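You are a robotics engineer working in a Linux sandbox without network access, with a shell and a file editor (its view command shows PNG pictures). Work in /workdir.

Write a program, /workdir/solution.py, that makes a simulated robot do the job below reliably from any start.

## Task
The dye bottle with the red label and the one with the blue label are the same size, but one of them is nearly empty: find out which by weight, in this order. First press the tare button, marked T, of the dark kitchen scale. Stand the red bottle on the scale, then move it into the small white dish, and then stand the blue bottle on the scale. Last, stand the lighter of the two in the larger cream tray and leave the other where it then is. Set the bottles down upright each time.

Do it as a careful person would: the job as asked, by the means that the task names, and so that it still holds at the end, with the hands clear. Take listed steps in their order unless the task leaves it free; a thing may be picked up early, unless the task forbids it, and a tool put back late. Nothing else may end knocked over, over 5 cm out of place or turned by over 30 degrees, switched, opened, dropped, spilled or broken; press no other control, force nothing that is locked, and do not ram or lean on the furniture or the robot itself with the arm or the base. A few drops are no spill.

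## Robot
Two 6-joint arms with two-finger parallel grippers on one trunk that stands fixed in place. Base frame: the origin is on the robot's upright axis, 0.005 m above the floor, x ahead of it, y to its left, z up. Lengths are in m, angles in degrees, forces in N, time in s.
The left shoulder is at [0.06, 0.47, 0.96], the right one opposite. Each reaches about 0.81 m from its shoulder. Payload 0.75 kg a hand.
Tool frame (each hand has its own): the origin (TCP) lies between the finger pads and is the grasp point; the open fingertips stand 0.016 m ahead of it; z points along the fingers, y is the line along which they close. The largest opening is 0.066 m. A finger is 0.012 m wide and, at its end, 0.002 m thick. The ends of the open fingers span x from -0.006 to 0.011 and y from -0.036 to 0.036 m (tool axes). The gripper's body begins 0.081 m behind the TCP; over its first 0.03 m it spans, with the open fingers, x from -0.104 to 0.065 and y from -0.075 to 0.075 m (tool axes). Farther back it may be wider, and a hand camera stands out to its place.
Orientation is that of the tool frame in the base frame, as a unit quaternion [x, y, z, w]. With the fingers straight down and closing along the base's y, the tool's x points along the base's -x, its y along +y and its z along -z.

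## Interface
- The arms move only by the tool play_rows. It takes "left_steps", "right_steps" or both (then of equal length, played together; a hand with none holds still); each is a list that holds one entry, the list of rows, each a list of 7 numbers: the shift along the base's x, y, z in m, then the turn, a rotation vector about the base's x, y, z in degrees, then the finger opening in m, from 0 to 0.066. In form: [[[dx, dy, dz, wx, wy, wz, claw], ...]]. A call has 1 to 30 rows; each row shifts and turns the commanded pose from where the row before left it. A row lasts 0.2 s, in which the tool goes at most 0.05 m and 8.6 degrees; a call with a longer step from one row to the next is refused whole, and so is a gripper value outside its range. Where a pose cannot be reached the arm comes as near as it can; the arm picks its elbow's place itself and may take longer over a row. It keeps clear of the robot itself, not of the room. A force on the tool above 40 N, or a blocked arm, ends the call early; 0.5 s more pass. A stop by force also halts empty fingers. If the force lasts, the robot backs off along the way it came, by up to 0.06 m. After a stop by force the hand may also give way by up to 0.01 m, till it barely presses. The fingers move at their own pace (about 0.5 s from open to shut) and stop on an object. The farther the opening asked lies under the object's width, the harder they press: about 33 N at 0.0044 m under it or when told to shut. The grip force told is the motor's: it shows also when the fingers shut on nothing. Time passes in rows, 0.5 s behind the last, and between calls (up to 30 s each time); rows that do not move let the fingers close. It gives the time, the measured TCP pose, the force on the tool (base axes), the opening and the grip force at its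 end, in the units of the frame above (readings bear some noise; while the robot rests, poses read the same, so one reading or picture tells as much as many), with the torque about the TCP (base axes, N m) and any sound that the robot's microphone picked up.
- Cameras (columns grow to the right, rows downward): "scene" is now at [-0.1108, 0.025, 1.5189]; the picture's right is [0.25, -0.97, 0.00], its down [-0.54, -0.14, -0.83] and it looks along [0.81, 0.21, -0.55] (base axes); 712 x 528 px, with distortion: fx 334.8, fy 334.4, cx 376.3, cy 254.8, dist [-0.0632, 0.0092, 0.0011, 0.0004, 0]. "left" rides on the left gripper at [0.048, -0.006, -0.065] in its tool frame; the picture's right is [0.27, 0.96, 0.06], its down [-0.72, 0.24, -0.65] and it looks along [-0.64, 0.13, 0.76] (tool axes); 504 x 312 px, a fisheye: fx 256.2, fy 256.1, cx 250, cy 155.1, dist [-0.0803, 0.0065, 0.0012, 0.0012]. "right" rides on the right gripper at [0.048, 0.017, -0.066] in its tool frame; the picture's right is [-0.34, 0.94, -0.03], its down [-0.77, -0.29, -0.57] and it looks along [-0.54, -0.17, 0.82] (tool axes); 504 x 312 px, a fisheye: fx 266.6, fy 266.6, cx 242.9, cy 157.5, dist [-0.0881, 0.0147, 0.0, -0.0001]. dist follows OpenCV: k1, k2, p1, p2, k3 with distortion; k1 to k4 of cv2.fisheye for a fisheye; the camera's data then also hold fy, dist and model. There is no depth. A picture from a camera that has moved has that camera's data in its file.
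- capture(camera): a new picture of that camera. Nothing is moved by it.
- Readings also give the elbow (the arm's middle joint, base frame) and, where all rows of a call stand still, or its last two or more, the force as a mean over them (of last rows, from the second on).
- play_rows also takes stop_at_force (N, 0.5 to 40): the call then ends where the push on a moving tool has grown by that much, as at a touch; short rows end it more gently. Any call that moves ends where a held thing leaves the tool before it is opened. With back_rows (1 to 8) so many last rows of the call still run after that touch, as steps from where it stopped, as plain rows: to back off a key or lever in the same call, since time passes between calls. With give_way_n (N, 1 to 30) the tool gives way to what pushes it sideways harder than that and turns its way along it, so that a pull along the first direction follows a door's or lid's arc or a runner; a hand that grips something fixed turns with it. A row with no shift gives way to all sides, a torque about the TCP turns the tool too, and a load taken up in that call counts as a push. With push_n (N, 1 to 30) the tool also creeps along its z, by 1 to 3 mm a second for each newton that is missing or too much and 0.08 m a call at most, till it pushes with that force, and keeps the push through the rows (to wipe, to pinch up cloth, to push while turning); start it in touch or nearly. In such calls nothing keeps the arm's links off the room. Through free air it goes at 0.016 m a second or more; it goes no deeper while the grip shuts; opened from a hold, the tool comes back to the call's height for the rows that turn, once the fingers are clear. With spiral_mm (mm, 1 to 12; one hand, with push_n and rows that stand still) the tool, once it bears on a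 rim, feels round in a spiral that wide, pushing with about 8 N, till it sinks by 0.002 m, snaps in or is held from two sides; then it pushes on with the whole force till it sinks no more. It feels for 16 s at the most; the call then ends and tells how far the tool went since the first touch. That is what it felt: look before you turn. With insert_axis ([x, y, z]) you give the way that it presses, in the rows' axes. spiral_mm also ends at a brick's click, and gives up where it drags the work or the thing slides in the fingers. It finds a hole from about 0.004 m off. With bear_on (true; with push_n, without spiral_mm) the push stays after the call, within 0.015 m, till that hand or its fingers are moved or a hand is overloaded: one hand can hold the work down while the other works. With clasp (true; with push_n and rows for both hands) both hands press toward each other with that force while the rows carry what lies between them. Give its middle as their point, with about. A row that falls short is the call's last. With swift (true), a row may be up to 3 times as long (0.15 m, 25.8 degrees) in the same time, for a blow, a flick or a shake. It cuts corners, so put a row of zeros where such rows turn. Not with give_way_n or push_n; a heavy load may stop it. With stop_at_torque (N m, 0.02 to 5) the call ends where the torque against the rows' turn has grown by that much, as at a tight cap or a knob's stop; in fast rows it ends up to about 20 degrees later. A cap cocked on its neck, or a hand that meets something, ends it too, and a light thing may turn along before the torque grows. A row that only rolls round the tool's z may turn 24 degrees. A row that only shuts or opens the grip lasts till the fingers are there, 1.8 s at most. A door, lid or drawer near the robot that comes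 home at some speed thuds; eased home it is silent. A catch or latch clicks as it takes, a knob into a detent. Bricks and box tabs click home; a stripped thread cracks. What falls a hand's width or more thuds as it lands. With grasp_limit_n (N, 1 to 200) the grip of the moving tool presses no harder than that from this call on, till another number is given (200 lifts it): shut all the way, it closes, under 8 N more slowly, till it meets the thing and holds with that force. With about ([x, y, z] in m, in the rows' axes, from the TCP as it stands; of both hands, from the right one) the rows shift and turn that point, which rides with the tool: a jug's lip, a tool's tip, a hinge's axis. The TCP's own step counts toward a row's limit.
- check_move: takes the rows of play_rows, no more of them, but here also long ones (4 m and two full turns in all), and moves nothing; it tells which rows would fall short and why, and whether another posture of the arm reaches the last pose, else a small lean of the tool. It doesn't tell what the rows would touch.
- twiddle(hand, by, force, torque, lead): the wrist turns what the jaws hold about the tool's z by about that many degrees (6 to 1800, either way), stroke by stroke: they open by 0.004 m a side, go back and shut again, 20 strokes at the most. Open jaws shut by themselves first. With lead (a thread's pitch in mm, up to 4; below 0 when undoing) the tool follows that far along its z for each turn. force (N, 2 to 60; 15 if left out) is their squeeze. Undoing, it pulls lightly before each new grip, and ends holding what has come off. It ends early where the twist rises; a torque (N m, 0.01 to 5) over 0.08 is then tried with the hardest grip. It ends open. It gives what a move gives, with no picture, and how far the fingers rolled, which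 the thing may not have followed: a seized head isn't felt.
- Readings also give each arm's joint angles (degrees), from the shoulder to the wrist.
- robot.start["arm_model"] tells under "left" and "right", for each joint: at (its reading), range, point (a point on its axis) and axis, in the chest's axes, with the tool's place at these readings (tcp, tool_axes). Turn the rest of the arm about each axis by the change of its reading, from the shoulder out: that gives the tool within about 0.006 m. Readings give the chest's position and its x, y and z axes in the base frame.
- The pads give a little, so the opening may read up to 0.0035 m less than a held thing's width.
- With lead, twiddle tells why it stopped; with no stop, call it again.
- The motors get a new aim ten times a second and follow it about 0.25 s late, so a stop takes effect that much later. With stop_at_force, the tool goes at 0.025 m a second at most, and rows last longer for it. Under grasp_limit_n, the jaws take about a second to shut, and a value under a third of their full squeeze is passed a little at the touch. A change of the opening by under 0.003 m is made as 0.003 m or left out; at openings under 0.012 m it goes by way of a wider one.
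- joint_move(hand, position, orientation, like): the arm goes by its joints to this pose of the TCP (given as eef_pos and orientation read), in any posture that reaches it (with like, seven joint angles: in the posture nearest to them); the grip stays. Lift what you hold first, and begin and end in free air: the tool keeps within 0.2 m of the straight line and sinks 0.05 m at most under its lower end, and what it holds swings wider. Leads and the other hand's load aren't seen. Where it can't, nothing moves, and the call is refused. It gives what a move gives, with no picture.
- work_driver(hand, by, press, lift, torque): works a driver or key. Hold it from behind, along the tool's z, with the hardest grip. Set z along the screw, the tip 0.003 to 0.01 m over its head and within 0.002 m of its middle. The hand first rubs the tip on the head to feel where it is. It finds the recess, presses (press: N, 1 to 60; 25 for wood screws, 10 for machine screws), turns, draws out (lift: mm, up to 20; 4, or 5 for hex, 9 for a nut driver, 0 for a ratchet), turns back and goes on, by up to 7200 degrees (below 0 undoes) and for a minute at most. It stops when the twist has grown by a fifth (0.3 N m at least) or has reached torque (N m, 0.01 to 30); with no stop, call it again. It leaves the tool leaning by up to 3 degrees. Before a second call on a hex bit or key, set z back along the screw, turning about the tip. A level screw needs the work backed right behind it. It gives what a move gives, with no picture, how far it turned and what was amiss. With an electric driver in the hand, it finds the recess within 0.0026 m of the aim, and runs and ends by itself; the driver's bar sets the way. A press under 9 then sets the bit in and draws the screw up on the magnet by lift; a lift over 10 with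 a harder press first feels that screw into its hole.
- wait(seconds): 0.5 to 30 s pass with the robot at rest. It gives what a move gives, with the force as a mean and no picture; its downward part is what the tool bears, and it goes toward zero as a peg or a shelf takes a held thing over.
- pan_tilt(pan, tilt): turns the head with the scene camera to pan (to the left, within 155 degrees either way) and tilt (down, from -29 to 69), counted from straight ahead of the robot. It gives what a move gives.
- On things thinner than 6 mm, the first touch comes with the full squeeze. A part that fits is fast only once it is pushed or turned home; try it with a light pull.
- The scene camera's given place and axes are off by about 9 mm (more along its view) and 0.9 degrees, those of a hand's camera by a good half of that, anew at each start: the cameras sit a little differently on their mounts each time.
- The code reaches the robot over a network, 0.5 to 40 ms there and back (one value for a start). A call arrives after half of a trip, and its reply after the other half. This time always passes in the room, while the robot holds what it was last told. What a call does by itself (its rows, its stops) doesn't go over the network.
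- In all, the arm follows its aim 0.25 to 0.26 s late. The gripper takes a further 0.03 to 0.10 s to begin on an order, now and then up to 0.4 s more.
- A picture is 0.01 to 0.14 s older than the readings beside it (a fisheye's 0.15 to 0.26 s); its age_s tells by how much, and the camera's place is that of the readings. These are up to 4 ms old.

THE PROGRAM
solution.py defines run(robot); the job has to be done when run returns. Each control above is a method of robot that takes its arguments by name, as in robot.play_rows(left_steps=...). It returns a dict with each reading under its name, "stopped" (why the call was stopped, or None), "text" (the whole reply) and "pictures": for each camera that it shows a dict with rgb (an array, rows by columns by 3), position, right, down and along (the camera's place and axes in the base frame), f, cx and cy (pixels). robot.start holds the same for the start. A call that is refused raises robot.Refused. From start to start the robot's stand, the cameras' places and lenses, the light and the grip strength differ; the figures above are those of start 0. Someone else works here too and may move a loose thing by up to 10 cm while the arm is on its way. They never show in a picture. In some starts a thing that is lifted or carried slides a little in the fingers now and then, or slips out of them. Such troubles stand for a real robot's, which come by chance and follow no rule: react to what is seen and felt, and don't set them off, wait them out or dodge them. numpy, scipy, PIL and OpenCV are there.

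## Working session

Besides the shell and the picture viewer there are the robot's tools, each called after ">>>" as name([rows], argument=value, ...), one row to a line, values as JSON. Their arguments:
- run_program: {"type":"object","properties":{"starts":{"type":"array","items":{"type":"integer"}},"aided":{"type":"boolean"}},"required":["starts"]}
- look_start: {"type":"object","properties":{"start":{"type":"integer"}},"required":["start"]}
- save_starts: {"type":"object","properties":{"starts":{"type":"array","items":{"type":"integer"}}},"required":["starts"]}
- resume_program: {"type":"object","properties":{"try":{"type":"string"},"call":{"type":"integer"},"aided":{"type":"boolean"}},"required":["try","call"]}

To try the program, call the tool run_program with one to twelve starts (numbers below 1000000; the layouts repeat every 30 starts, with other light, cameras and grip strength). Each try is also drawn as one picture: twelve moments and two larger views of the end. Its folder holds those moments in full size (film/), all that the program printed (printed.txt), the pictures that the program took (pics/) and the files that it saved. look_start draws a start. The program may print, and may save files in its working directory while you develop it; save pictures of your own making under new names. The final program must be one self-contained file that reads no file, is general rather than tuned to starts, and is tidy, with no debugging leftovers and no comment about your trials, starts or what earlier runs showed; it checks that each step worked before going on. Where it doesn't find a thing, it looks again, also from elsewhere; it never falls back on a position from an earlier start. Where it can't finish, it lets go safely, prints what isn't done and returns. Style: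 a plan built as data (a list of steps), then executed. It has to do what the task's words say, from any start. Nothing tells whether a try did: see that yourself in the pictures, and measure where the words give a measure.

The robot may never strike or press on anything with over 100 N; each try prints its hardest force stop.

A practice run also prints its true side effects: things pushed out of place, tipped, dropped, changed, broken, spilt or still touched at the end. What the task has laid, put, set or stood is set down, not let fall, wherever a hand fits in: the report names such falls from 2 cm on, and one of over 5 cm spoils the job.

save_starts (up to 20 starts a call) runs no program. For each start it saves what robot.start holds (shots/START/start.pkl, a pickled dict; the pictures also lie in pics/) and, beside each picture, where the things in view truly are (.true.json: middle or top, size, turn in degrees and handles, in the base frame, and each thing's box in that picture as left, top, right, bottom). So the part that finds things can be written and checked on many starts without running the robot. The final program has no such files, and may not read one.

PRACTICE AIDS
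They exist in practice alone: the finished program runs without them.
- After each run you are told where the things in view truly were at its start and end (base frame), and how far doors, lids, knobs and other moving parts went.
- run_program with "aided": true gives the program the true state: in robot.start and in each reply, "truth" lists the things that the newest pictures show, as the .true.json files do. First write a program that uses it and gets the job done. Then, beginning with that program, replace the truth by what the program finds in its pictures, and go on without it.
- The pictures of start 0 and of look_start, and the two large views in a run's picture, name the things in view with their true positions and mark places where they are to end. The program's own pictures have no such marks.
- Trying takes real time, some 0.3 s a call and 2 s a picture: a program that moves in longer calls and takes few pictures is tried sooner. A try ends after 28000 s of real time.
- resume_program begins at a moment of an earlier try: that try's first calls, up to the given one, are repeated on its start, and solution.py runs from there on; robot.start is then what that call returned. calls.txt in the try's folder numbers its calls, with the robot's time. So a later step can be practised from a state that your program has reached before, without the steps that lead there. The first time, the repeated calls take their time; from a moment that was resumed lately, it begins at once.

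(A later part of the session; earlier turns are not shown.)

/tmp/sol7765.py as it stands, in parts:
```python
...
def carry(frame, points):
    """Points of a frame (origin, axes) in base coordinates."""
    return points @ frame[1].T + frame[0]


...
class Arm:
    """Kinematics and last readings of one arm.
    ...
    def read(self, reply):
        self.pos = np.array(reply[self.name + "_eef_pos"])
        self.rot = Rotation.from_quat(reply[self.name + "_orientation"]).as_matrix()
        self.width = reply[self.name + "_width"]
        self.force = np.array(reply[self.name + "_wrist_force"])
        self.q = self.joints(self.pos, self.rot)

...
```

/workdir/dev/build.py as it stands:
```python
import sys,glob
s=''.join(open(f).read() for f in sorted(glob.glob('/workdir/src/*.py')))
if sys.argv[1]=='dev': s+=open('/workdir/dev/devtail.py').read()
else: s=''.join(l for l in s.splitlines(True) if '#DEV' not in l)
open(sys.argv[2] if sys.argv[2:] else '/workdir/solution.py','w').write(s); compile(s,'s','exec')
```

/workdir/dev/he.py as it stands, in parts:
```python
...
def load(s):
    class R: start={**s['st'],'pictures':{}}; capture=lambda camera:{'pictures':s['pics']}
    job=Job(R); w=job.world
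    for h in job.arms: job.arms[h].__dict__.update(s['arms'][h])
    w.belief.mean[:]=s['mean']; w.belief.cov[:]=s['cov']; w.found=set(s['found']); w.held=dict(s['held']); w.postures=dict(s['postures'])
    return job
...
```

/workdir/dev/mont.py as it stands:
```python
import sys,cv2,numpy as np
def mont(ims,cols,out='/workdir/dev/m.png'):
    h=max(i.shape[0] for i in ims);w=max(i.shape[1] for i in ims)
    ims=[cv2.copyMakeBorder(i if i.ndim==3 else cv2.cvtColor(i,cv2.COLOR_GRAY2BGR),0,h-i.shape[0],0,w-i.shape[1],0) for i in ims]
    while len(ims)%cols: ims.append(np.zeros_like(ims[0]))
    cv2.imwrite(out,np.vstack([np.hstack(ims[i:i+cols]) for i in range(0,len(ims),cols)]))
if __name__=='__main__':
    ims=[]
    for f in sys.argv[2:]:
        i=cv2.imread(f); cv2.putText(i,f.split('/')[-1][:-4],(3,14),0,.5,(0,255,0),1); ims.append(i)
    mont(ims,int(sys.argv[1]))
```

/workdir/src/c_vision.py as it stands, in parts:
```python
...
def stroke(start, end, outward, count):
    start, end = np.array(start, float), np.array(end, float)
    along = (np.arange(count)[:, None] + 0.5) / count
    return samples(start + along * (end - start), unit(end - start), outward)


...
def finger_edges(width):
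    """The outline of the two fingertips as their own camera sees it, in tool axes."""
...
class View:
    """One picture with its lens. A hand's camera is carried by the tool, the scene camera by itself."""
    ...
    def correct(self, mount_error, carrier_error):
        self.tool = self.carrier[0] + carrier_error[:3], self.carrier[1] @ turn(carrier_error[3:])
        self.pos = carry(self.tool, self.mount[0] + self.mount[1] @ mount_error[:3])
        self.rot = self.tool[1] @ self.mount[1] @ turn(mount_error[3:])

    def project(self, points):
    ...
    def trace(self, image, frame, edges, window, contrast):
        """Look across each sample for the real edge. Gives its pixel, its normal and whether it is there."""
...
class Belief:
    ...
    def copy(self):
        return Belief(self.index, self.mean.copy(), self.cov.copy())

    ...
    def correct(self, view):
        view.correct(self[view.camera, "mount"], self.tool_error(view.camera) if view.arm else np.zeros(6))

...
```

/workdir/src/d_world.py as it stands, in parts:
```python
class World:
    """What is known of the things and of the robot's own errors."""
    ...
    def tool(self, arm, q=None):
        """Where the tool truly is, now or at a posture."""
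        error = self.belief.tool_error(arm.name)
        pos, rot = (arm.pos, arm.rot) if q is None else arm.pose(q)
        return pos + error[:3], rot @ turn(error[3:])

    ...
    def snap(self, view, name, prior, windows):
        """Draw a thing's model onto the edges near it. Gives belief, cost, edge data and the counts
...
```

```bash
cd /workdir; cat src/g_job.py; cat dev/rp.py; cut -c1-220 runs/022_start101/out.txt | head -50
```

```text
# --------------------------------------------------------------------------------------- the robot

class Body:
    """Moves the arms and takes the pictures."""

    def __init__(self, robot):
        self.robot = robot
        self.arms = {name: Arm(name, robot.start) for name in ("left", "right")}
        self.world = World(list(self.arms.values()))
        self.planner = Planner(self.world)
        self.views = {}
        self.fresh = set()
        self.heard = ""
        for name, arm in self.arms.items():
            if name in robot.start["pictures"]:
                self.world.see_fingers(View(name, robot.start["pictures"][name], arm))

    def follow(self, arm, path, step=0.03, rest=0, restarts=6):
        """Go through these postures, at most one step a row, then stand still for some rows."""
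        trail = dense([arm.q, *path])
        rows = arm.rows(path, step) + [[0.0] * 6 + [arm.claw]] * rest
        self.fresh = set()
        for first in range(0, len(rows), 30):
            try:
                reply = self.robot.play_rows(**{arm.name + "_steps": [rows[first:first + 30]]})
            except self.robot.Refused as refusal:
                arm.resync()
                raise Failed(f"a move was refused: {refusal}") from refusal
            for each in self.arms.values():
                each.read(reply)
            self.heard += str(reply.get("heard", ""))
            short = "out of reach" in reply["text"]
            debug("   go", arm.name, len(rows), (arm.pos - arm.pose(path[-1])[0]) * 1000 if len(path) else "", arm.force, arm.width, reply["stopped"] or "", "SHORT" * short, reply.get("heard", ""))  #DEV
            if reply["stopped"] or short:
                arm.resync()
            if self.world.held and arm.claw == 0 and arm.width < 1.3 * CAP_RADIUS:
                self.let_fall(arm)
                raise Failed("the bottle slipped out of the fingers")
            if reply["stopped"]:
                if not (restarts and "force" in reply["stopped"] and arm.feels_only_friction()):
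                    raise Failed(f"the {arm.name} arm was stopped: {reply['stopped']}")
                passed = 1 + np.argmin(norm(trail - arm.q, axis=1))
                self.follow(arm, trail[passed:] or trail[-1:], 0.8 * step, rest, restarts - 1)
            if reply["stopped"] or short:
                break

    def bring(self, arm, path):
        """Carry a bottle along a path in short legs, each of which makes up for the drift of the one before."""
        for first in range(0, len(path), 3):
            self.follow(arm, path[first:first + 3], 0.022, rest=int(first + 3 >= len(path)))

    def let_fall(self, arm):
        """Note that the hand no longer carries its bottle."""
        for name in list(self.world.held):
            self.world.ride(name, arm)
            del self.world.held[name]

    def settle(self, arm, q, lever=(0, 0, 0), weights=1):
        """Correct the soft arm until this point of the tool is where the posture has it."""
        for _ in range(5):
            miss = norm(arm.miss(q, np.array(lever)) * weights)
            if miss < 0.002:
                return
            self.follow(arm, [q], 0.015)
        if miss > 0.008:
            raise Failed(f"the {arm.name} arm doesn't get where it should")

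    def travel(self, arm, q):
        """Take the empty hand to a posture, with the other arm out of the way."""
        self.park(*(other for other in self.arms.values() if other is not arm))
        self.follow(arm, self.planner.route(arm, q), rest=1)

    def park(self, *arms):
        for arm in arms:
            if norm(arm.q - arm.parked()) > 0.2:
                self.follow(arm, self.planner.route(arm, arm.parked()))

    def withdraw(self, arm):
        """Open the fingers and take them up and back."""
        arm.claw = OPEN
        self.let_fall(arm)
        self.follow(arm, [], rest=3)
        self.follow(arm, [arm.joints(arm.pos + way_back(arm.rot) * distance, arm.rot) for distance in (0.035, 0.075)],
                    0.02, rest=1)

    def look(self, camera, *wanted):
        """Take a picture and give the things that it shows. Bottles are always sought."""
        picture = self.robot.capture(camera=camera)["pictures"][camera]
        self.views[camera] = View(camera, picture, self.arms.get(camera))
        seen = self.world.observe(self.views[camera], {*wanted, *BOTTLES})
        report(self, camera, seen, wanted)  #DEV
        self.fresh |= seen
        return seen

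    def turn_head(self, pan, tilt):
        self.robot.pan_tilt(pan=float(pan), tilt=float(np.clip(tilt, 0, 65)))
        self.world.belief.loosen(("scene", "mount"), World.HEAD / 3)

    def viewpoints(self, name):
        """Bring one camera after another to where it may see a thing, and give its name."""
        world = self.world
        yield "scene"
        self.park(*self.arms.values())
        yield "scene"
        if "scale" in world.found:
            place = world.place(name) if name in world.found else world.middle()
            sight = place - self.views["scene"].pos
            self.turn_head(heading(sight) / DEGREE, np.arcsin(-unit(sight)[2]) / DEGREE)
            yield "scene"
            for height, aside in ((0.22, 0), (0.27, 0.09), (0.27, -0.09)):
                for way in self.planner.vantages(place * LEVEL + [0, aside, world.belief.table], height)[:3]:
                    self.travel(way.arm, way.path[0])
                    yield way.arm.name
            self.park(*self.arms.values())
        for pan, tilt in ((-40, 40), (40, 40), (0, 25), (0, 45)):
            self.turn_head(pan, tilt)
            yield "scene"

    def find(self, *names):
        """Look, also from elsewhere, until each of these things has been seen anew."""
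        missing = set(names) - self.fresh
        for name in names:
            cameras = self.viewpoints(name)
            while name in missing:
                camera = next(cameras, None)
                if camera is None:
                    raise Failed(f"can't find the {name}" + " bottle" * (name in BOTTLES))
                missing -= self.look(camera, *FLATS)

    def calibrate(self, arm):
        """Let a hand's camera see its own fingertips, once."""
        if arm.name not in self.world.calibrated:
            for way in self.planner.backdrops(arm, self.views["scene"])[:16:2]:
                self.travel(arm, way.path[0])
                self.look(arm.name, *FLATS)
                if arm.name in self.world.calibrated:
                    return
            raise Failed(f"the {arm.name} camera doesn't see its fingers")

    def inspect(self, name):
        """Have a close look at a thing with a hand's camera."""
        for way in self.planner.vantages(self.world.place(name) * LEVEL + UP * self.world.belief.table, 0.22)[:4]:
            self.calibrate(way.arm)
            self.travel(way.arm, way.path[0])
            if name in self.look(way.arm.name, *FLATS):
                return

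    def approach(self, name, plan):
        """Come up to a thing in stages, looking at each one and planning anew. Gives the way to finish."""
        way, stage = plan(), 0
        if way.cost == np.inf:
            self.inspect(name)
            way = plan()
        for _ in range(10):
            if way.cost == np.inf:
                raise Failed(f"there is no clear way to the {name}" + " bottle" * (name in BOTTLES))
            arm = way.arm
            debug("  way", name, arm.name, round(way.cost, 1), way.path[-1] / DEGREE, "pitch", np.arcsin(-arm.pose(way.path[-1])[1][2, 2]) // DEGREE)  #DEV
            if arm.name not in self.world.calibrated:
                self.calibrate(arm)
                way = plan()
                continue
            if stage:
                self.follow(arm, [way.path[1]], 0.02, rest=1)
            else:
                self.travel(arm, way.path[0])
            seen = name in self.look(arm.name, name)
            if not seen:
                self.find(name)
            way = plan()
            there = way.arm is arm and norm(arm.pose(way.path[stage])[0] - arm.pos) < (0.012 if stage else 0.025)
            there = there and abs(way.path[stage] - arm.q).max() < 20 * DEGREE
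            if there and stage:
                return way
            if there and not seen:
                raise Failed(f"the {arm.name} camera doesn't show the {name}" + " bottle" * (name in BOTTLES))
            stage = int(there)
        raise Failed(f"the hand doesn't come to rest at the {name}" + " bottle" * (name in BOTTLES))


# ----------------------------------------------------------------------------------------- the job

class Job(Body):
    """The steps of the job. Each checks its own outcome and raises Failed if that is amiss."""

    def __init__(self, robot):
        super().__init__(robot)
        self.grams = {}
        self.homes = {}

    def survey(self):
        self.park(*self.arms.values())
        self.find("scale", "red", "blue", "tray")

    def stand_up(self):
        """Stand a bottle that lies, or that bears on the scale, on the bare table."""
        world = self.world

        def amiss(name):
            return not world.upright(name) or world.bears_on_scale(name)

        for name in ("red", "blue"):
            self.find(name)
            if amiss(name):
                self.move(name, lambda: self.planner.free_spots(name))
                if amiss(name):
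                    raise Failed(f"the {name} bottle doesn't stand on the table")

    def tare(self):
        self.find("scale")
        _, arm, path = self.approach("scale", self.planner.press)
        touch, rot = arm.pose(path[-1])
        arm.claw = 0
        self.follow(arm, [], rest=3)
        self.settle(arm, arm.joints(touch + UP * 0.008, rot))
        self.heard, blocked = "", 0
        while blocked < 0.012 and arm.pos[2] > touch[2] - 0.01:
            clicked, height = "click" in self.heard, arm.pos[2] - 0.003
            self.follow(arm, [arm.sunk(np.r_[touch[:2], height - 0.002 * clicked], rot)], 0.01)
            blocked = max(blocked + arm.pos[2] - height, 0)
            debug("   press", (arm.pos - touch) * 1000, round(blocked * 1000))  #DEV
            if clicked:
                break
        self.follow(arm, [path[1]], 0.02)
        arm.claw = OPEN
        self.follow(arm, [path[0]], 0.02, rest=2)
        if "click" not in self.heard or abs(self.display()) > 1:
            raise Failed("the tare button didn't take")

    def display(self):
        """Read the scale with a hand's camera, until two pictures agree."""
        world, readings = self.world, []

        def cameras():
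            yield from [arm.name for arm in self.arms.values() if norm(arm.pos - world.place("scale")) < 0.3]
            for height in (0.15, 0.11, 0.19):
                self.find("scale")
                for way in self.planner.vantages(carry(world.frame("scale"), DISPLAY), height)[:2]:
                    self.travel(way.arm, way.path[0])
                    yield way.arm.name

        for camera in cameras():
            for _ in range(3):
                if "scale" not in self.look(camera, "scale"):
                    break
                world.mask(self.views[camera], "scale")
                grams = read_display(self.views[camera], world.frame("scale"))
                if grams is None:
                    break
                if readings and abs(grams - readings[-1]) <= 1:
                    return grams
                readings.append(grams)
                self.robot.wait(seconds=0.5)
        raise Failed("can't read the scale")

    def weigh(self, name):
        self.stand(name, "scale")
        if any(self.world.bears_on_scale(other) for other in self.world.bottles() - {name}):
            raise Failed("another bottle is on the scale")
        self.grams[name] = self.display()
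        if self.grams[name] < 5:
            raise Failed(f"the scale doesn't show the {name} bottle's weight")
        print(f"The {name} bottle weighs {self.grams[name]} g.")

    def stand(self, name, target):
        """Stand a bottle on a flat thing, with a stop on the way if one grip can't take it there."""
        world, planner = self.world, self.planner
        for _ in range(4):
            self.find(name, target)
            if self.homes.get(name) == target and world.stands_in(name, target):
                return
            if not world.upright(name):
                self.inspect(name)
            _, stop = planner.journey(name, target)
            if stop is None:
                best = planner.leaving_room(name, target)
                self.move(name, lambda: planner.spots_on(target, best), target)
                self.homes[name] = target
            else:
                self.move(name, lambda: [(0, stop)] + [(3, spot) for spot in stop + ring(0.008, 0, 6)])
        raise Failed(f"the {name} bottle doesn't stay on the {target}")

    def stand_lighter(self, target):
        self.stand(min(self.grams, key=self.grams.get), target)

    def move(self, name, spots, *targets):
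        """Take a bottle by its cap, stand it on one of the spots, which go with the targets, and look at it."""
        arm = self.pick(name, spots)
        self.put(arm, name, spots, *targets)
        if not {name, *targets} <= self.look("scene", *FLATS):
            self.look(arm.name, *targets)
        self.find(name)

    def pick(self, name, spots):
        world = self.world
        _, arm, path = self.approach(name, lambda: self.planner.pick(name, spots()))
        self.settle(arm, path[-1])
        grip = world.grip(name, world.tool(arm))
        arm.claw = 0
        self.follow(arm, [], rest=4)
        report(self, "shut", {name}, ())  #DEV
        if abs(arm.width - 2 * CAP_RADIUS) > 0.009:
            raise Failed(f"the fingers missed the {name} bottle's cap")
        if world.upright(name):
            world.trodden.append(world.point_on(name, FOOT))
        self.homes.pop(name, None)
        world.held[name] = grip[0] * [1, 0, 1], grip[1]
        self.follow(arm, self.planner.lift(arm, arm.q, name, world.held[name]).path, 0.015, rest=1)
        return arm

    def put(self, arm, name, spots, *targets):
        """Carry the held bottle until it is seen right over a spot, set it down and let go."""
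        world, planner = self.world, self.planner
        seen, asides = set(), []
        for _ in range(18):
            seen |= self.watch(arm, name, *targets)
            cap, axis = grip = world.held[name]
            way = planner.put(arm, arm.q, name, grip, spots())
            if way.cost == np.inf:
                raise Failed(f"there is no clear way to set the {name} bottle down")
            hover, foot = way.path[-1], cap + axis * FOOT
            miss = max(norm(arm.miss(hover, point) * LEVEL) for point in (cap, foot))
            debug("  put", name, targets, "seen" if seen.issuperset(targets) else "UNSEEN", round(way.cost, 1), "miss", round(miss * 1000), cap * 1000, axis / DEGREE)  #DEV
            if miss < 0.02 and len(asides) < 3 and not seen.issuperset(targets):
                asides.append(self.step_aside(arm, name, asides))
                continue
            self.bring(arm, way.path)
            self.settle(arm, hover, foot, (0.7, 0.7, 0.4))
            if miss > 0.09:
                seen = set()
            elif miss < 0.007:
                if self.lower(arm, hover, foot):
                    self.withdraw(arm)
                    return
                self.follow(arm, [hover], 0.015, rest=1)
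                for target in targets:
                    world.belief.loosen(target, World.FLAT / 3)
                asides.append(self.step_aside(arm, name, asides[-1:]))
        raise Failed(f"the {name} bottle doesn't come to rest over its place")

    def watch(self, arm, name, *targets):
        """See how the held bottle now sits in the fingers. Gives the things that the cameras show."""
        world = self.world
        world.ride(name, arm)
        shown = self.look(arm.name, *targets) | self.look("scene", *FLATS)
        if name in shown:
            world.held[name] = world.grip(name, world.tool(arm))
        return shown

    def step_aside(self, arm, name, tried):
        """Carry the held bottle to a new place nearby, so that the cameras see what was below it. Gives that place."""
        spots = [(cost, spot) for cost, spot in self.planner.spots_around(self.world.point_on(name, FOOT))
                 if all(norm((spot - place)[:2]) > 0.07 for place in tried)]
        self.bring(arm, self.planner.put(arm, arm.q, name, self.world.held[name], spots).path)
        return arm.pos

    def lower(self, arm, hover, foot):
        """Go down in small steps until the bottle's foot bears, and say whether that is at the right height."""
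        world = self.world
        pos, rot = arm.pose(hover)
        floor = world.belief.table + FLOOR.get(world.under(carry(world.tool(arm), foot)), 0)
        lags = []
        for _ in range(20):
            goal = arm.pos[2] - 0.004
            self.follow(arm, [arm.sunk(np.r_[pos[:2], goal], rot)], 0.008)
            lags.append(arm.pos[2] - goal)
            height = carry(world.tool(arm), foot)[2] - floor
            debug("   lower", round(height * 1000, 1), round(lags[-1] * 1000, 1), str(((arm.pos - pos)[:2] * 1000).round().astype(int).tolist()).replace(" ", ""))  #DEV
            if height < -0.006 or height < 0.009 and sum(lags[-3:]) > 0.004 + 0.6 * height:
                return True
            if sum(lags[-4:]) > 0.013 and (height < 0.019 or len(lags) > 6):
                break
        return False

    def finish(self):
        """Clear the hands and see that both bottles still stand where they belong."""
        self.park(*self.arms.values())
        lighter = min(self.grams, key=self.grams.get)
        for name, target in {"red": "dish", "blue": "scale", lighter: "tray"}.items():
            self.stand(name, target)
        self.park(*self.arms.values())

    def unload(self, arm, name):
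        """Set a held bottle down where it came from or on the bare table; failing that, on what is below it."""
        world = self.world
        world.ride(name, arm)
        free = self.planner.free_spots(name)
        back = [(0, spot) for spot in world.trodden[-1:]]
        for spots in (free + back, free, back):
            with contextlib.suppress(Failed):
                if name in world.held:
                    self.put(arm, name, spots.copy)
        with contextlib.suppress(Failed):
            if name in world.held:
                cap, axis = world.held[name]
                self.lower(arm, arm.q, cap + axis * FOOT)

    def recover(self):
        """After a mishap: set down what is held, take the hands out of the way and look at everything anew."""
        for arm in self.arms.values():
            for name in list(self.world.held) if arm.claw == 0 else []:
                self.unload(arm, name)
            with contextlib.suppress(Failed):
                if arm.claw == 0 or self.planner.gap(arm, arm.q) < 0.03:
                    self.withdraw(arm)
        with contextlib.suppress(Failed):
            self.park(*self.arms.values())
        self.world.forget()
        self.fresh = set()
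        with contextlib.suppress(Failed):
            self.survey()
        with contextlib.suppress(Failed):
            self.park(*self.arms.values())


PLAN = [
    ("find the things", Job.survey),
    ("have both bottles upright and the scale empty", Job.stand_up),
    ("press the tare button", Job.tare),
    ("stand the red bottle on the scale and read its weight", Job.weigh, "red"),
    ("move the red bottle into the dish", Job.stand, "red", "dish"),
    ("stand the blue bottle on the scale and read its weight", Job.weigh, "blue"),
    ("stand the lighter bottle in the tray", Job.stand_lighter, "tray"),
    ("clear the hands and check the outcome", Job.finish),
]
ATTEMPTS = 5


def run(robot):
    job = Job(robot)
    for number, (title, action, *arguments) in enumerate(PLAN):
        debug("STEP", title)  #DEV
        for _ in range(ATTEMPTS):
            try:
                action(job, *arguments)
                break
            except (Failed, robot.Refused) as trouble:
                print(f"Trouble with '{title}': {trouble}.")
                debug("TROUBLE", trouble)  #DEV
                job.recover()
        else:
            print("Not done: " + "; ".join(step[0] for step in PLAN[number:]) + ".")
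            return
    print("Done.")
# replay a try's log through the current program (moves are ignored: logged replies are fed in order)
import os,sys; sys.path.insert(0,'/workdir/dev')
_f=f'/tmp/sol{os.getpid()}.py'; os.system('python3 /workdir/dev/build.py dev '+_f); exec(compile(open(_f).read(),_f,'exec'))
from mont import mont
def overlay(w,view,pic,names):
    im=pic['rgb'][:,:,::-1].copy(); w.belief.correct(view)
    im=cv2.resize(im,None,fx=2,fy=2)
    for n in list(w.found)+['fingers']*bool(view.arm):
        w.mask(view,'scale' if n=='fingers' else n); f,e,_,_=w.outline(view,n,w.belief)
        for u in view.project(carry(f,e[:,:3])): cv2.circle(im,tuple((u*2+.5).round().astype(int)),1,(0,255,0) if n in names else (0,128,255),-1)
    if not view.arm:
        u=np.clip((view.project(w.place('scale')+[.08,0,.04])*2).astype(int),[504,312],[920,744]); im=im[u[1]-312:u[1]+312,u[0]-504:u[0]+504].copy()
    return im
def replay(run,upto=999,show=()):
    L=pickle.load(open(f'/workdir/runs/{run}/log.pkl','rb'))
    class R: start=L[0][2]
    job=Job(R); w=job.world; k=0; ims=[]
    for n,a,o in L[1:]:
        _truth[:]=o.get('truth') or []; _t[0]=o.get('time_s',_t[0])
        if 'left_eef_pos' in o:
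            for arm in job.arms.values():
                was=arm.width; g={b:w.grip(b,w.tool(arm)) for b in w.bottles()}; arm.read(o)
                if was>.045 and .026<arm.width<.045 and g:
                    b=min(g,key=lambda b:norm(g[b][0])); w.held[b]=g[b][0]*[1,0,1],g[b][1]; holder=arm
                if w.held and arm is holder and not .026<arm.width<.045: job.let_fall(arm)
        if n.startswith('capture'):
            c=a['camera']; R.capture=lambda **kw:o
            if c!='scene':
                for b in w.held: w.ride(b,holder)
            print(k,end=''); seen=job.look(c,*FLATS)
            for b in w.held:
                if b in seen: w.held[b]=w.grip(b,w.tool(holder))
            if k in show: ims.append(overlay(w,job.views[c],o['pictures'][c],seen))
            k+=1
            if k>upto: break
    if ims: mont(ims,min(2,len(ims)))
    return job
_acc=World.accept
def acc(self,view,name,pose,*a,**k):
    r=_acc(self,view,name,pose,*a,**k)
    if name in os.environ.get('DBG',''): print('    ',view.camera,r,self.note,(pose*[1000,1000,1000,57,57,57]).round(),round(getattr(self,'score',0),2) if name in BOTTLES else '')
    return r
World.accept=acc
_flr=flat_looks_right
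def flat_looks_right(view,name,frame,expected):
    r=_flr(view,name,frame,expected)
    if not r and name in os.environ.get('DBG',''): print('     looks wrong',name,(frame[0]*1000).round(),round(heading(frame[1][:,0])*57.3),expected)
    return r
if __name__=='__main__':
    show=list(map(int,sys.argv[2:])); replay(sys.argv[1],max(show or [999]),show)
STEP find the things
   go left 46 [ 10.4 -56.2 -31.2] [ 2.8 -0.3 -5.4] 0.0661   
   go left 46 [-3.8 -1.8  0.3] [ 2.6 -0.8 -5.6] 0.0661   
   go right 42 [ 35.4  62.  -29.3] [10.5 -3.3 12.9] 0.0661   
   go right 42 [-2.1  1.1  1.8] [ 8.3 -5.8 14.2] 0.0661   
    new place scene ('scale', 78, 80, 5, None)
    new place scene ('red', 108, 108, 3, None)
    new place scene ('blue', 108, 108, 3, None)
    new place scene ('yellow', 109, 109, 4, None)
    new place scene ('tray', 0.61, 56, 0, None)
    new place scene ('dish', 0.69, 42, 0, None)
 look 20s scene  S T[-9,3,5] D[-7,3,5] R[-9,2,6] B Y[-9,3,6] 
STEP have both bottles upright and the scale empty
STEP press the tare button
  way scale right 2.1 [ 41.7   8.9 103.5   8.2  48.8 157.2] pitch 70.0
   go right 73 [ -83.9 -228.1  -42.1] [-1. -2.  5.] 0.0661   
   go right 73 [  -7.1 -100.6  -27.1] [1.9 0.1 7. ] 0.0661   
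   go right 73 [  0.4  -1.7 -10.8] [-0.2 -1.3  4.5] 0.0661   
 look 39s right  no-scale T[-2,9,9] no-dish B[-4,9,10] Y[1,9,9] [-2, -1, -1, -1, -2, 2]
   go right 5 [-1.8 -1.1 -1.1] [-11.7  -3.3  -8.2] 0.0661   
 look 42s right  no-scale T[-2,10,7] D[0,9,7] R[-1,6,8] Y[2,10,8] [-2, -1, 1, 0, -2, 3]
   go right 7 [ 0.2 -0.6  3.7] [8.2 9.8 5.7] 0.0661   
 look 45s right  S[-6,8,7] T[-4,10,7] D[-1,10,7] B[-6,11,8] Y[0,10,8] [0, -3, -1, -1, -3, 2]
   go right 7 [ 2.1  0.8 -6.9] [-12.8  -4.   -6.1] 0.0661   
 look 48s right  no-scale no-tray D[-1,9,7] Y[1,10,8] [-1, -2, 0, -1, -2, 3]
   go right 7 [-2.5 -0.6  2.5] [11.5  6.8  5. ] 0.0661   
 look 51s right  no-scale T[-2,10,6] D[-1,9,6] Y[1,10,7] [-1, -1, 3, -1, -1, 4]
   go right 13 [-1.5 -1.3  9.1] [ 2.4 10.4  7.4] 0.0661   
 look 56s right  S[-5,7,6] no-tray D[-2,9,6] R[-3,7,6] Y[0,10,7] [1, -3, 0, -1, -3, 1]
   go right 56 [-236.2  102.  -109.3] [-8.7 -6.7 -7.1] 0.0661   
   go right 56 [  0.9  -7.5 -16.3] [-14.8   1.6  -6. ] 0.0661   
 look 69s right  no-scale no-tray no-dish [0, -1, 0, -1, -2, 2]
   go right 75 [  -6.1    1.9 -109.3] [ 2.1 -2.2  5.6] 0.0661   
   go right 75 [ -7.2 -25.6 -74.4] [ 2.  -1.4  6.1] 0.0661   
   go right 75 [ -0.4   2.8 -12.4] [ 2.4 -1.1  6. ] 0.0661   
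 look 88s right  no-scale no-tray D[0,9,6] R[-2,7,6] Y[1,10,6] [-2, -2, -1, 0, -3, 2]
TROUBLE the right camera doesn't see its fingers
   go right 72 [  1.6  58.6 -82.3] [-9.6  0.  -9.5] 0.0661   
   go right 72 [ -3.   16.4 -46.4] [ -6.4   4.  -11.2] 0.0661   
   go right 72 [-3.  -7.3 -5.6] [ -4.4   7.6 -12.8] 0.0661   
    new place scene ('scale', 78, 80, 5, None)
    new place scene ('red', 108, 108, 3, None)
    new place scene ('blue', 108, 108, 4, None)
    new place scene ('yellow', 109, 109, 4, None)
    new place scene ('tray', 0.61, 56, 0, None)
    new place scene ('dish', 0.69, 42, 0, None)
 look 105s scene  S T[-9,4,5] D[-8,3,5] R[-9,2,6] B Y[-9,4,6] 
  way scale right 2.1 [ 41.8   8.9 103.6   8.2  48.7 157.2] pitch 69.0
   go right 73 [ -84.8 -231.   -40.4] [ 0.6 -0.2  8.7] 0.0661   
   go right 73 [ -7.  -99.4 -21.1] [1.4 0.7 7.6] 0.0661   
```

```bash
cd /workdir; cat > dev/fg.py <<'E'
import os,sys; sys.path.insert(0,'/workdir/dev')
_f=f'/tmp/sol{os.getpid()}.py'; os.system('python3 /workdir/dev/build.py dev '+_f); exec(compile(open(_f).read(),_f,'exec'))
from mont import mont
def views(run):
    L=pickle.load(open(f'/workdir/runs/{run}/log.pkl','rb'))
    arms={n:Arm(n,L[0][2]) for n in ('left','right')}
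    for n,a,o in L:
        if 'left_eef_pos' in o:
            for arm in arms.values(): arm.read(o)
        for c,p in (o.get('pictures') or {}).items():
            if c in arms and arms[c].width>.063: yield c,p,arms
if __name__=='__main__':
    ims=[]
    for k,(c,p,arms) in enumerate(views(sys.argv[1])):
        if k>11: break
        w=World(list(arms.values())); v=View(c,p,arms[c])
        b,cost,d,fit,sh=w.snap(v,'fingers',w.belief,(32,18,10,5,3))
        print(k,c,fit,sh,round(cost,1),(b[c,'mount']*1000).round(1))
        im=cv2.resize(p['rgb'][:,:,::-1].copy(),None,fx=2,fy=2)
        for bel,col in ((w.belief,(0,0,255)),(b,(0,255,0))):
            bel.correct(v)
            for u in v.project(carry(v.tool,finger_edges(v.arm.width)[:,:3])): cv2.circle(im,tuple((u*2+.5).round().astype(int)),2,col,-1)
        if str(k) in sys.argv[2:]: ims.append(im)
    mont(ims,2)
E
OMP_NUM_THREADS=1 python3 dev/fg.py 022_start101 1 2 4 8
```

```text
0 right 29 40 9.7 [ 5.3  2.8 -4.   0.6  1.4  9.1]
1 left 24 40 3.0 [  0.1   3.  -13.6  -0.3  -0.6  -0.9]
2 right 23 40 11.2 [ 5.3  2.8 -3.6  1.1  1.5  8.5]
3 right 30 40 9.6 [ 5.4  2.6 -4.1  1.   1.5  9.1]
4 right 16 40 12.1 [ 5.   3.4 -6.3  1.1  1.2  5.3]
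5 right 30 40 9.6 [ 5.4  2.8 -3.8  1.   1.5  9. ]
6 right 22 40 11.0 [ 5.1  2.8 -3.6  0.7  1.8  8. ]
7 right 10 40 9.9 [ 4.6  0.3 -4.2 -0.2  2.   0.1]
8 right 19 40 7.2 [ 5.4  3.6 -5.4  0.1  2.6  2.1]
9 right 30 40 9.9 [ 5.4  2.7 -3.9  1.   1.4  9.2]
10 right 21 40 12.0 [ 5.3  2.8 -3.5  1.2  1.3  7.8]
11 right 30 40 9.4 [ 5.5  2.4 -3.9  1.   1.6  8.9]
```

View /workdir/dev/m.png

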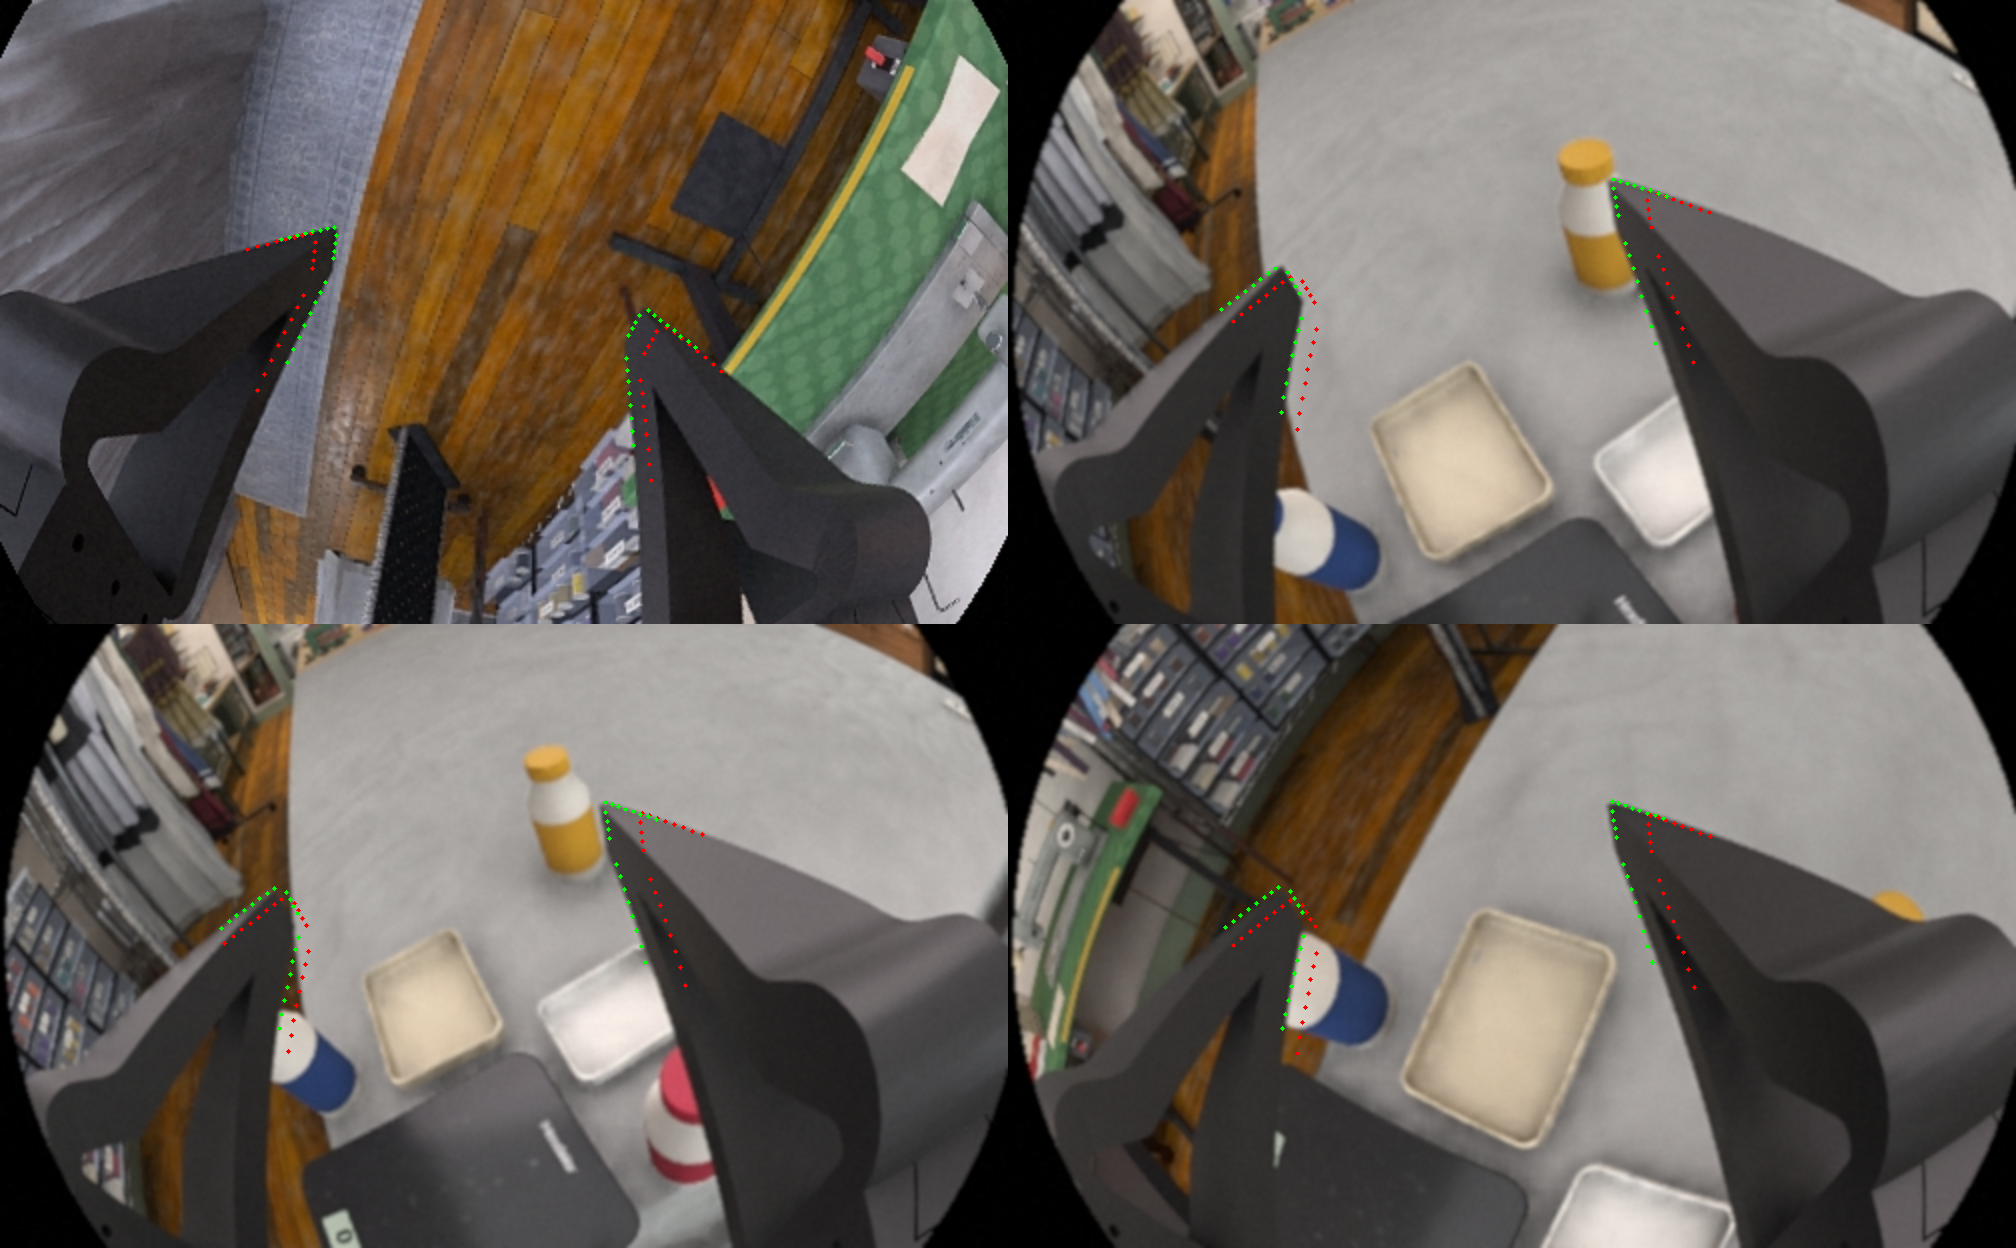

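```bash
cd /workdir; cat > dev/fg2.py <<'E'
exec(open('/workdir/dev/fg.py').read().split("if __name__")[0])
ims=[]
for k,(c,p,arms) in enumerate(views(sys.argv[1])):
    if str(k) not in sys.argv[2:]: continue
    w=World(list(arms.values())); v=View(c,p,arms[c])
    b,cost,d,fit,sh=w.snap(v,'fingers',w.belief,(32,18,10,5,3))
    b.correct(v)
    print(k,c,fit,v.mount[0].round(4),((v.pos-v.tool[0])@v.tool[1]).round(4))
    e=finger_edges(v.arm.width)
    px,n,th=v.trace(v.grey,v.tool,e,5,20)
    at=v.project(carry(v.tool,e[:,:3]))
    print(np.where(th,np.sum((px-at)*n,1),np.nan).round(1).reshape(2,20))
    im=cv2.resize(p['rgb'][:,:,::-1].copy(),None,fx=6,fy=6)
    for u in at: cv2.circle(im,tuple((u*6+2.5).round().astype(int)),2,(0,255,0),-1)
    for h in (at[:20],at[20:]):
        m=(h.mean(0)*6).astype(int); ims.append(im[m[1]-330:m[1]+400,m[0]-330:m[0]+330])
mont(ims,2)
E
OMP_NUM_THREADS=1 python3 dev/fg2.py 022_start101 3
```

```text
3 right 30 [ 0.   0.  -0.1] [ 0.   0.  -0.1]
[[-2.5 -2.2 -2.6 -2.4 -1.7 -1.4 -0.8 -0.2  0.3  0.8  1.4  2.1  0.1 -0.4 -0.5 -0.5 -0.6 -0.6 -0.8 -0.8]
 [ 0.6  0.6  0.6  0.5  0.8  0.4  0.1 -0.2 -0.5 -0.9 -1.3 -1.8  0.6  0.3  0.4  0.2  0.3  0.3  0.2  0.3]]
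```

View /workdir/dev/m.png

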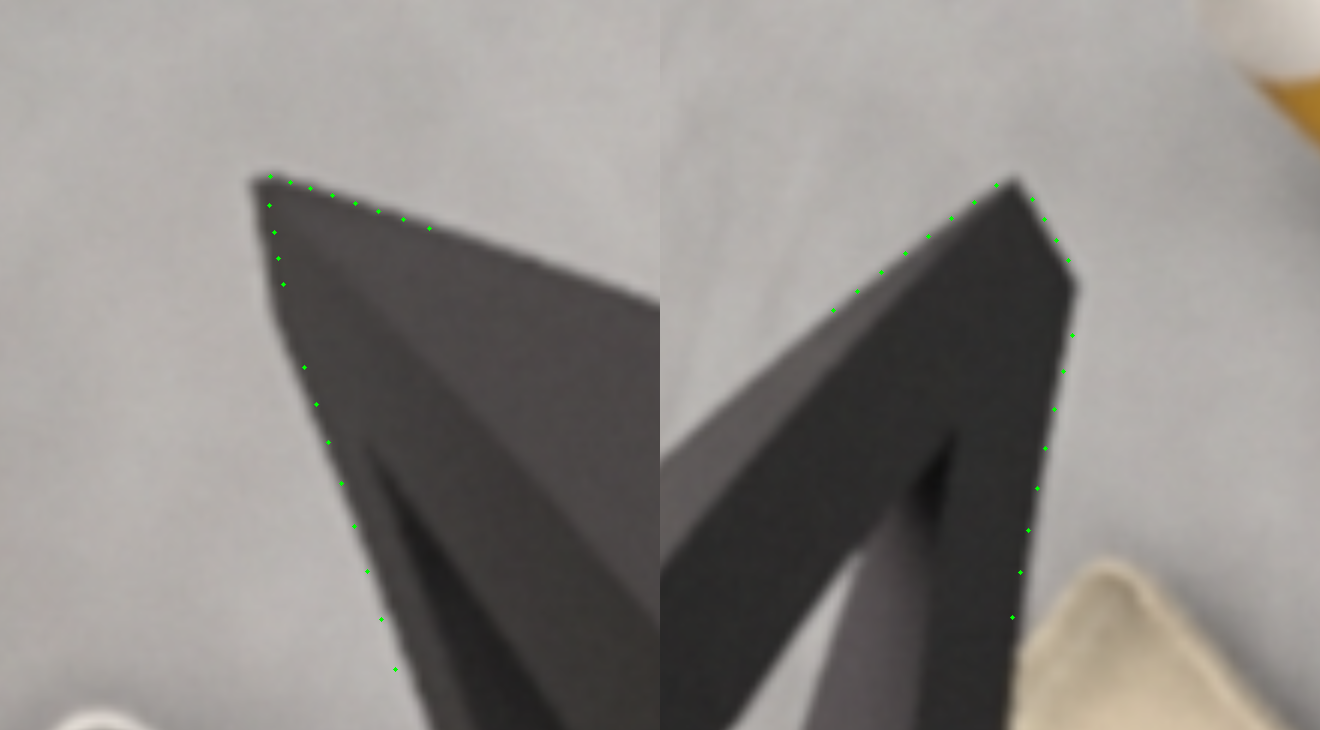

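```bash
cd /workdir; cat > dev/fg3.py <<'E'
exec(open('/workdir/dev/fg.py').read().split("if __name__")[0])
import glob
out={}
for d in sorted(glob.glob('/workdir/runs/*/log.pkl')):
    run=d.split('/')[-2]; st=int(run.split('start')[1].split('_')[0])
    cnt={'left':0,'right':0}
    try:
      for c,p,arms in views(run):
        cnt[c]+=1
        if cnt[c]>5 or out.get((st,c),{}).get('n',0)>=40: continue
        w=World(list(arms.values())); v=View(c,p,arms[c])
        b,cost,dd,fit,sh=w.snap(v,'fingers',w.belief,(32,18,10,5,3))
        b.correct(v); e=finger_edges(v.arm.width)
        px,n,th=v.trace(v.grey,v.tool,e,5,25)
        at=v.project(carry(v.tool,e[:,:3])); r=np.sum((px-at)*n,1); th&=abs(r)<3.5
        if th.sum()>out.get((st,c),{}).get('n',0):
            out[st,c]=dict(n=th.sum(),fit=fit,cost=cost,px=px,nrm=n,th=th,r=r,mount=v.mount,err=b[c,'mount'].copy(),width=v.arm.width,focal=v.focal,centre=v.centre,dist=v.dist,run=run)
    except Exception as ex: print(run,ex)
pickle.dump(out,open('/workdir/dev/fg.pkl','wb'))
for k,o in sorted(out.items(),key=lambda kv:kv[1]['mount'][0][1]):
    if o['n']>=36: print(k,o['n'],o['fit'],round(o['cost']),(o['mount'][0]*1000).round().astype(int),(o['err']*1000).round().astype(int),np.sqrt(np.mean(o['r'][o['th']]**2)).round(2))
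E
OMP_NUM_THREADS=1 python3 dev/fg3.py | cut -c1-120
```

```text
(29, 'left') 40 36 8 [ 53 -19 -64] [-1 11  7  0 -1 -6] 0.67
(73, 'left') 40 38 5 [ 46 -18 -68] [ 1  1 -8  1  0 -8] 0.54
(64, 'left') 40 34 7 [ 44 -18 -64] [ -1   7  -2   0   1 -10] 0.8
(111, 'left') 39 36 7 [ 48 -16 -68] [-4  9 -6 -1 -2 -6] 0.63
(106, 'left') 36 39 6 [ 52 -16 -66] [-3  9 -7  0 -2 -3] 0.46
(103, 'left') 40 38 4 [ 48 -16 -68] [-2  6 -2  0 -2 -5] 0.62
(36, 'left') 39 36 5 [ 51 -16 -68] [-6  1  2  0 -4  0] 0.62
(47, 'left') 39 37 5 [ 51 -16 -67] [-3  5 -7  0 -2 -3] 0.6
(23, 'left') 40 34 10 [ 49 -15 -63] [ -3   9  -7   1   0 -10] 0.8
(100, 'left') 38 39 4 [ 52 -15 -67] [-1  6 -4  0 -2 -3] 0.53
(5, 'left') 38 33 6 [ 47 -15 -63] [-2  3 -2  1 -1 -9] 0.73
(46, 'left') 39 39 3 [ 54 -15 -68] [ 2  4  6  0 -1 -3] 0.4
(8, 'left') 40 37 4 [ 52 -15 -65] [-3  6 -3  0 -2 -5] 0.53
(55, 'left') 40 37 5 [ 46 -14 -65] [-1  2 -9  1 -2 -6] 0.63
(2, 'left') 38 30 8 [ 56 -14 -69] [ -3   2  -1   1  -2 -10] 0.95
(56, 'left') 40 39 4 [ 52 -14 -63] [  0   1 -10   1  -1  -5] 0.48
(58, 'left') 39 40 3 [ 57 -13 -67] [-2  3 -9  0 -2 -1] 0.33
(45, 'left') 39 36 5 [ 51 -13 -63] [-4  3  2  1 -3 -5] 0.77
(75, 'left') 36 39 3 [ 47 -13 -65] [ 0  0 -4  1 -2 -4] 0.47
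(83, 'left') 40 38 7 [ 50 -12 -69] [-7  3 -7  0 -4  0] 0.62
(4, 'left') 40 38 4 [ 47 -12 -64] [ 0  4  8  0 -1 -7] 0.49
(94, 'left') 40 40 3 [ 50 -12 -69] [ 2  0 -2  1  1 -7] 0.39
(49, 'left') 38 39 3 [ 48 -11 -64] [ 2  5 -7 -1 -1  3] 0.37
(13, 'left') 38 37 7 [ 51 -11 -66] [  3   8 -12   1   0  -7] 0.54
(52, 'left') 40 38 7 [ 48 -11 -65] [ -3   2  -8   1  -2 -11] 0.59
(40, 'left') 40 34 11 [ 50 -10 -68] [-9  7 -5  0 -3 -8] 0.75
(53, 'left') 37 37 6 [ 50  -9 -63] [-3  9 -9 -1 -1 -4] 0.44
(28, 'left') 40 40 3 [ 53  -9 -65] [ 0  0 -6  1 -1 -6] 0.41
(90, 'left') 37 38 4 [ 51  -8 -63] [ -2   5 -12  -1  -2   2] 0.31
(66, 'left') 39 39 6 [ 51  -7 -68] [-7  2 -3  0 -3 -4] 0.48
(54, 'left') 38 38 5 [ 47  -7 -64] [-4  8 -4 -1 -2 -5] 0.45
(1, 'right') 40 40 3 [ 46   6 -64] [4 1 5 1 2 6] 0.34
(70, 'right') 36 33 7 [ 46   8 -63] [-1  9 -6 -2 -1  6] 0.82
(40, 'right') 36 35 5 [ 46   9 -63] [ 0 10 -1 -3  1 -2] 0.51
(21, 'right') 37 37 6 [ 54   9 -66] [ -4   4 -16   0  -1  -2] 0.34
(11, 'right') 40 39 4 [ 53   9 -64] [3 5 5 1 2 6] 0.43
(44, 'right') 40 40 2 [ 48  10 -64] [ 0  0 -3  1  1  5] 0.36
(56, 'right') 40 39 6 [ 43  11 -62] [ 4  9  1 -1  1  7] 0.56
(13, 'right') 40 40 2 [ 55  11 -65] [-1  4 -7  0  0  3] 0.31
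(91, 'right') 40 40 3 [ 49  11 -68] [-6  4  1 -1 -1  0] 0.18
(51, 'right') 36 36 4 [ 48  12 -63] [  1  -1 -10   1   1   6] 0.43
(26, 'right') 40 40 3 [ 46  12 -64] [-1  7 -8 -1  1 -1] 0.27
(18, 'right') 40 37 4 [ 46  15 -66] [ 2  6 -5  0  2  4] 0.6
(39, 'right') 37 35 5 [ 46  16 -67] [-1  8 -1  1  0  7] 0.62
(50, 'right') 36 35 5 [ 50  16 -63] [-1  7  0  0  0  8] 0.58
(67, 'right') 40 38 4 [ 45  18 -64] [ 0  5 -7  0  2  0] 0.56
(53, 'right') 40 36 5 [ 48  18 -65] [0 5 8 0 2 4] 0.7
(97, 'right') 36 32 6 [ 51  18 -65] [ 0  5 -9  0  0  6] 0.7
(73, 'right') 40 38 4 [ 54  18 -67] [ 0  2 -5  1  2  6] 0.66
(103, 'right') 40 40 4 [ 50  18 -63] [ -5   2 -10   0   0   1] 0.41
(7, 'right') 40 33 7 [ 47  19 -65] [ 0 -3 -8  2  1  8] 0.9
(111, 'right') 39 37 7 [ 52  20 -68] [-6  8 -6  0 -2  5] 0.55
(61, 'right') 38 35 5 [ 54  20 -66] [3 6 0 0 2 5] 0.72
(101, 'right') 40 30 10 [ 50  21 -64] [ 5  3 -4  1  1  9] 1.09
```

```bash
cd /workdir; cat > dev/fg4.py <<'E'
exec(open('/workdir/dev/fg.py').read().split("if __name__")[0])
from scipy.optimize import least_squares
from scipy.sparse import lil_matrix
out=pickle.load(open('/workdir/dev/fg.pkl','rb'))
V=[o for o in out.values() if o['n']>=36]
P0=np.array([2.2,16, -6.2,2.2,-10.6,2.2, 6.4,1.8,10.5,8.5])
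def edges(p,width):
    p=p/1000; E=[]
    for side in (1,-1):
        at=lambda x,y,z:[x,side*(width/2+y),z]
        E+=[stroke(at(-.004,p[0],p[1]),at(.004,p[0],p[1]),[0,0,-1],4),stroke(at(p[2],p[3],.013),at(p[4],p[5],-.014),[1,0,0],8),stroke(at(p[6],p[7],.014),at(p[8],p[9],-.004),[0,-side,0],8)]
    return np.concatenate(E)
def mk(o):
    v=View.__new__(View); v.focal,v.centre,v.dist,v.fisheye=o['focal'],o['centre'],o['dist'],True
    v.carrier=(np.zeros(3),np.eye(3)); v.mount=o['mount']; return v
W=[mk(o) for o in V]
def res(x,S,PS):
    p=x[:10]; R=[]
    for k,(o,v) in enumerate(zip(V,W)):
        e=x[10+6*k:16+6*k]; v.correct(e/1000,np.zeros(6))
        R+=[np.sum((v.project(edges(p,o['width'])[:,:3])-o['px'])*o['nrm'],1)*o['th']/0.3, e/S]
    return np.concatenate(R+[(p-P0)/PS])
sp=lil_matrix((46*len(V)+10,10+6*len(V))); sp[:,:10]=1
for k in range(len(V)): sp[46*k:46*k+46,10+6*k:16+6*k]=1
for S,PS in (([3,3,6,5,5,5],np.full(10,1e-3)),([3,3,6,5,5,5],np.full(10,5.)),([3,3,6,5,5,5],np.r_[5,.01,[5]*8])):
    r=least_squares(res,np.r_[P0,np.zeros(6*len(V))],args=(np.array(S),PS),jac_sparsity=sp,loss='soft_l1',f_scale=2)
    E=r.x[10:].reshape(-1,6); R=r.fun[:-10].reshape(-1,46)[:,:40]*.3
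    L=np.array([o['mount'][0][1]<0 for o in V])
    print(r.x[:10].round(2).tolist(),'cost',round(r.cost),'rms',np.sqrt(np.mean(R**2)).round(3),'worst',np.sqrt(np.mean(R**2,1)).max().round(2)); print('  mean L',E[L].mean(0),'R',E[~L].mean(0),'sd',E.std(0))
E
OMP_NUM_THREADS=1 python3 dev/fg4.py | cut -c1-200
```

```text
Still running in the background as job /tmp/bash_jobs.1000/ad4fded535d3 (pid 8054).
```

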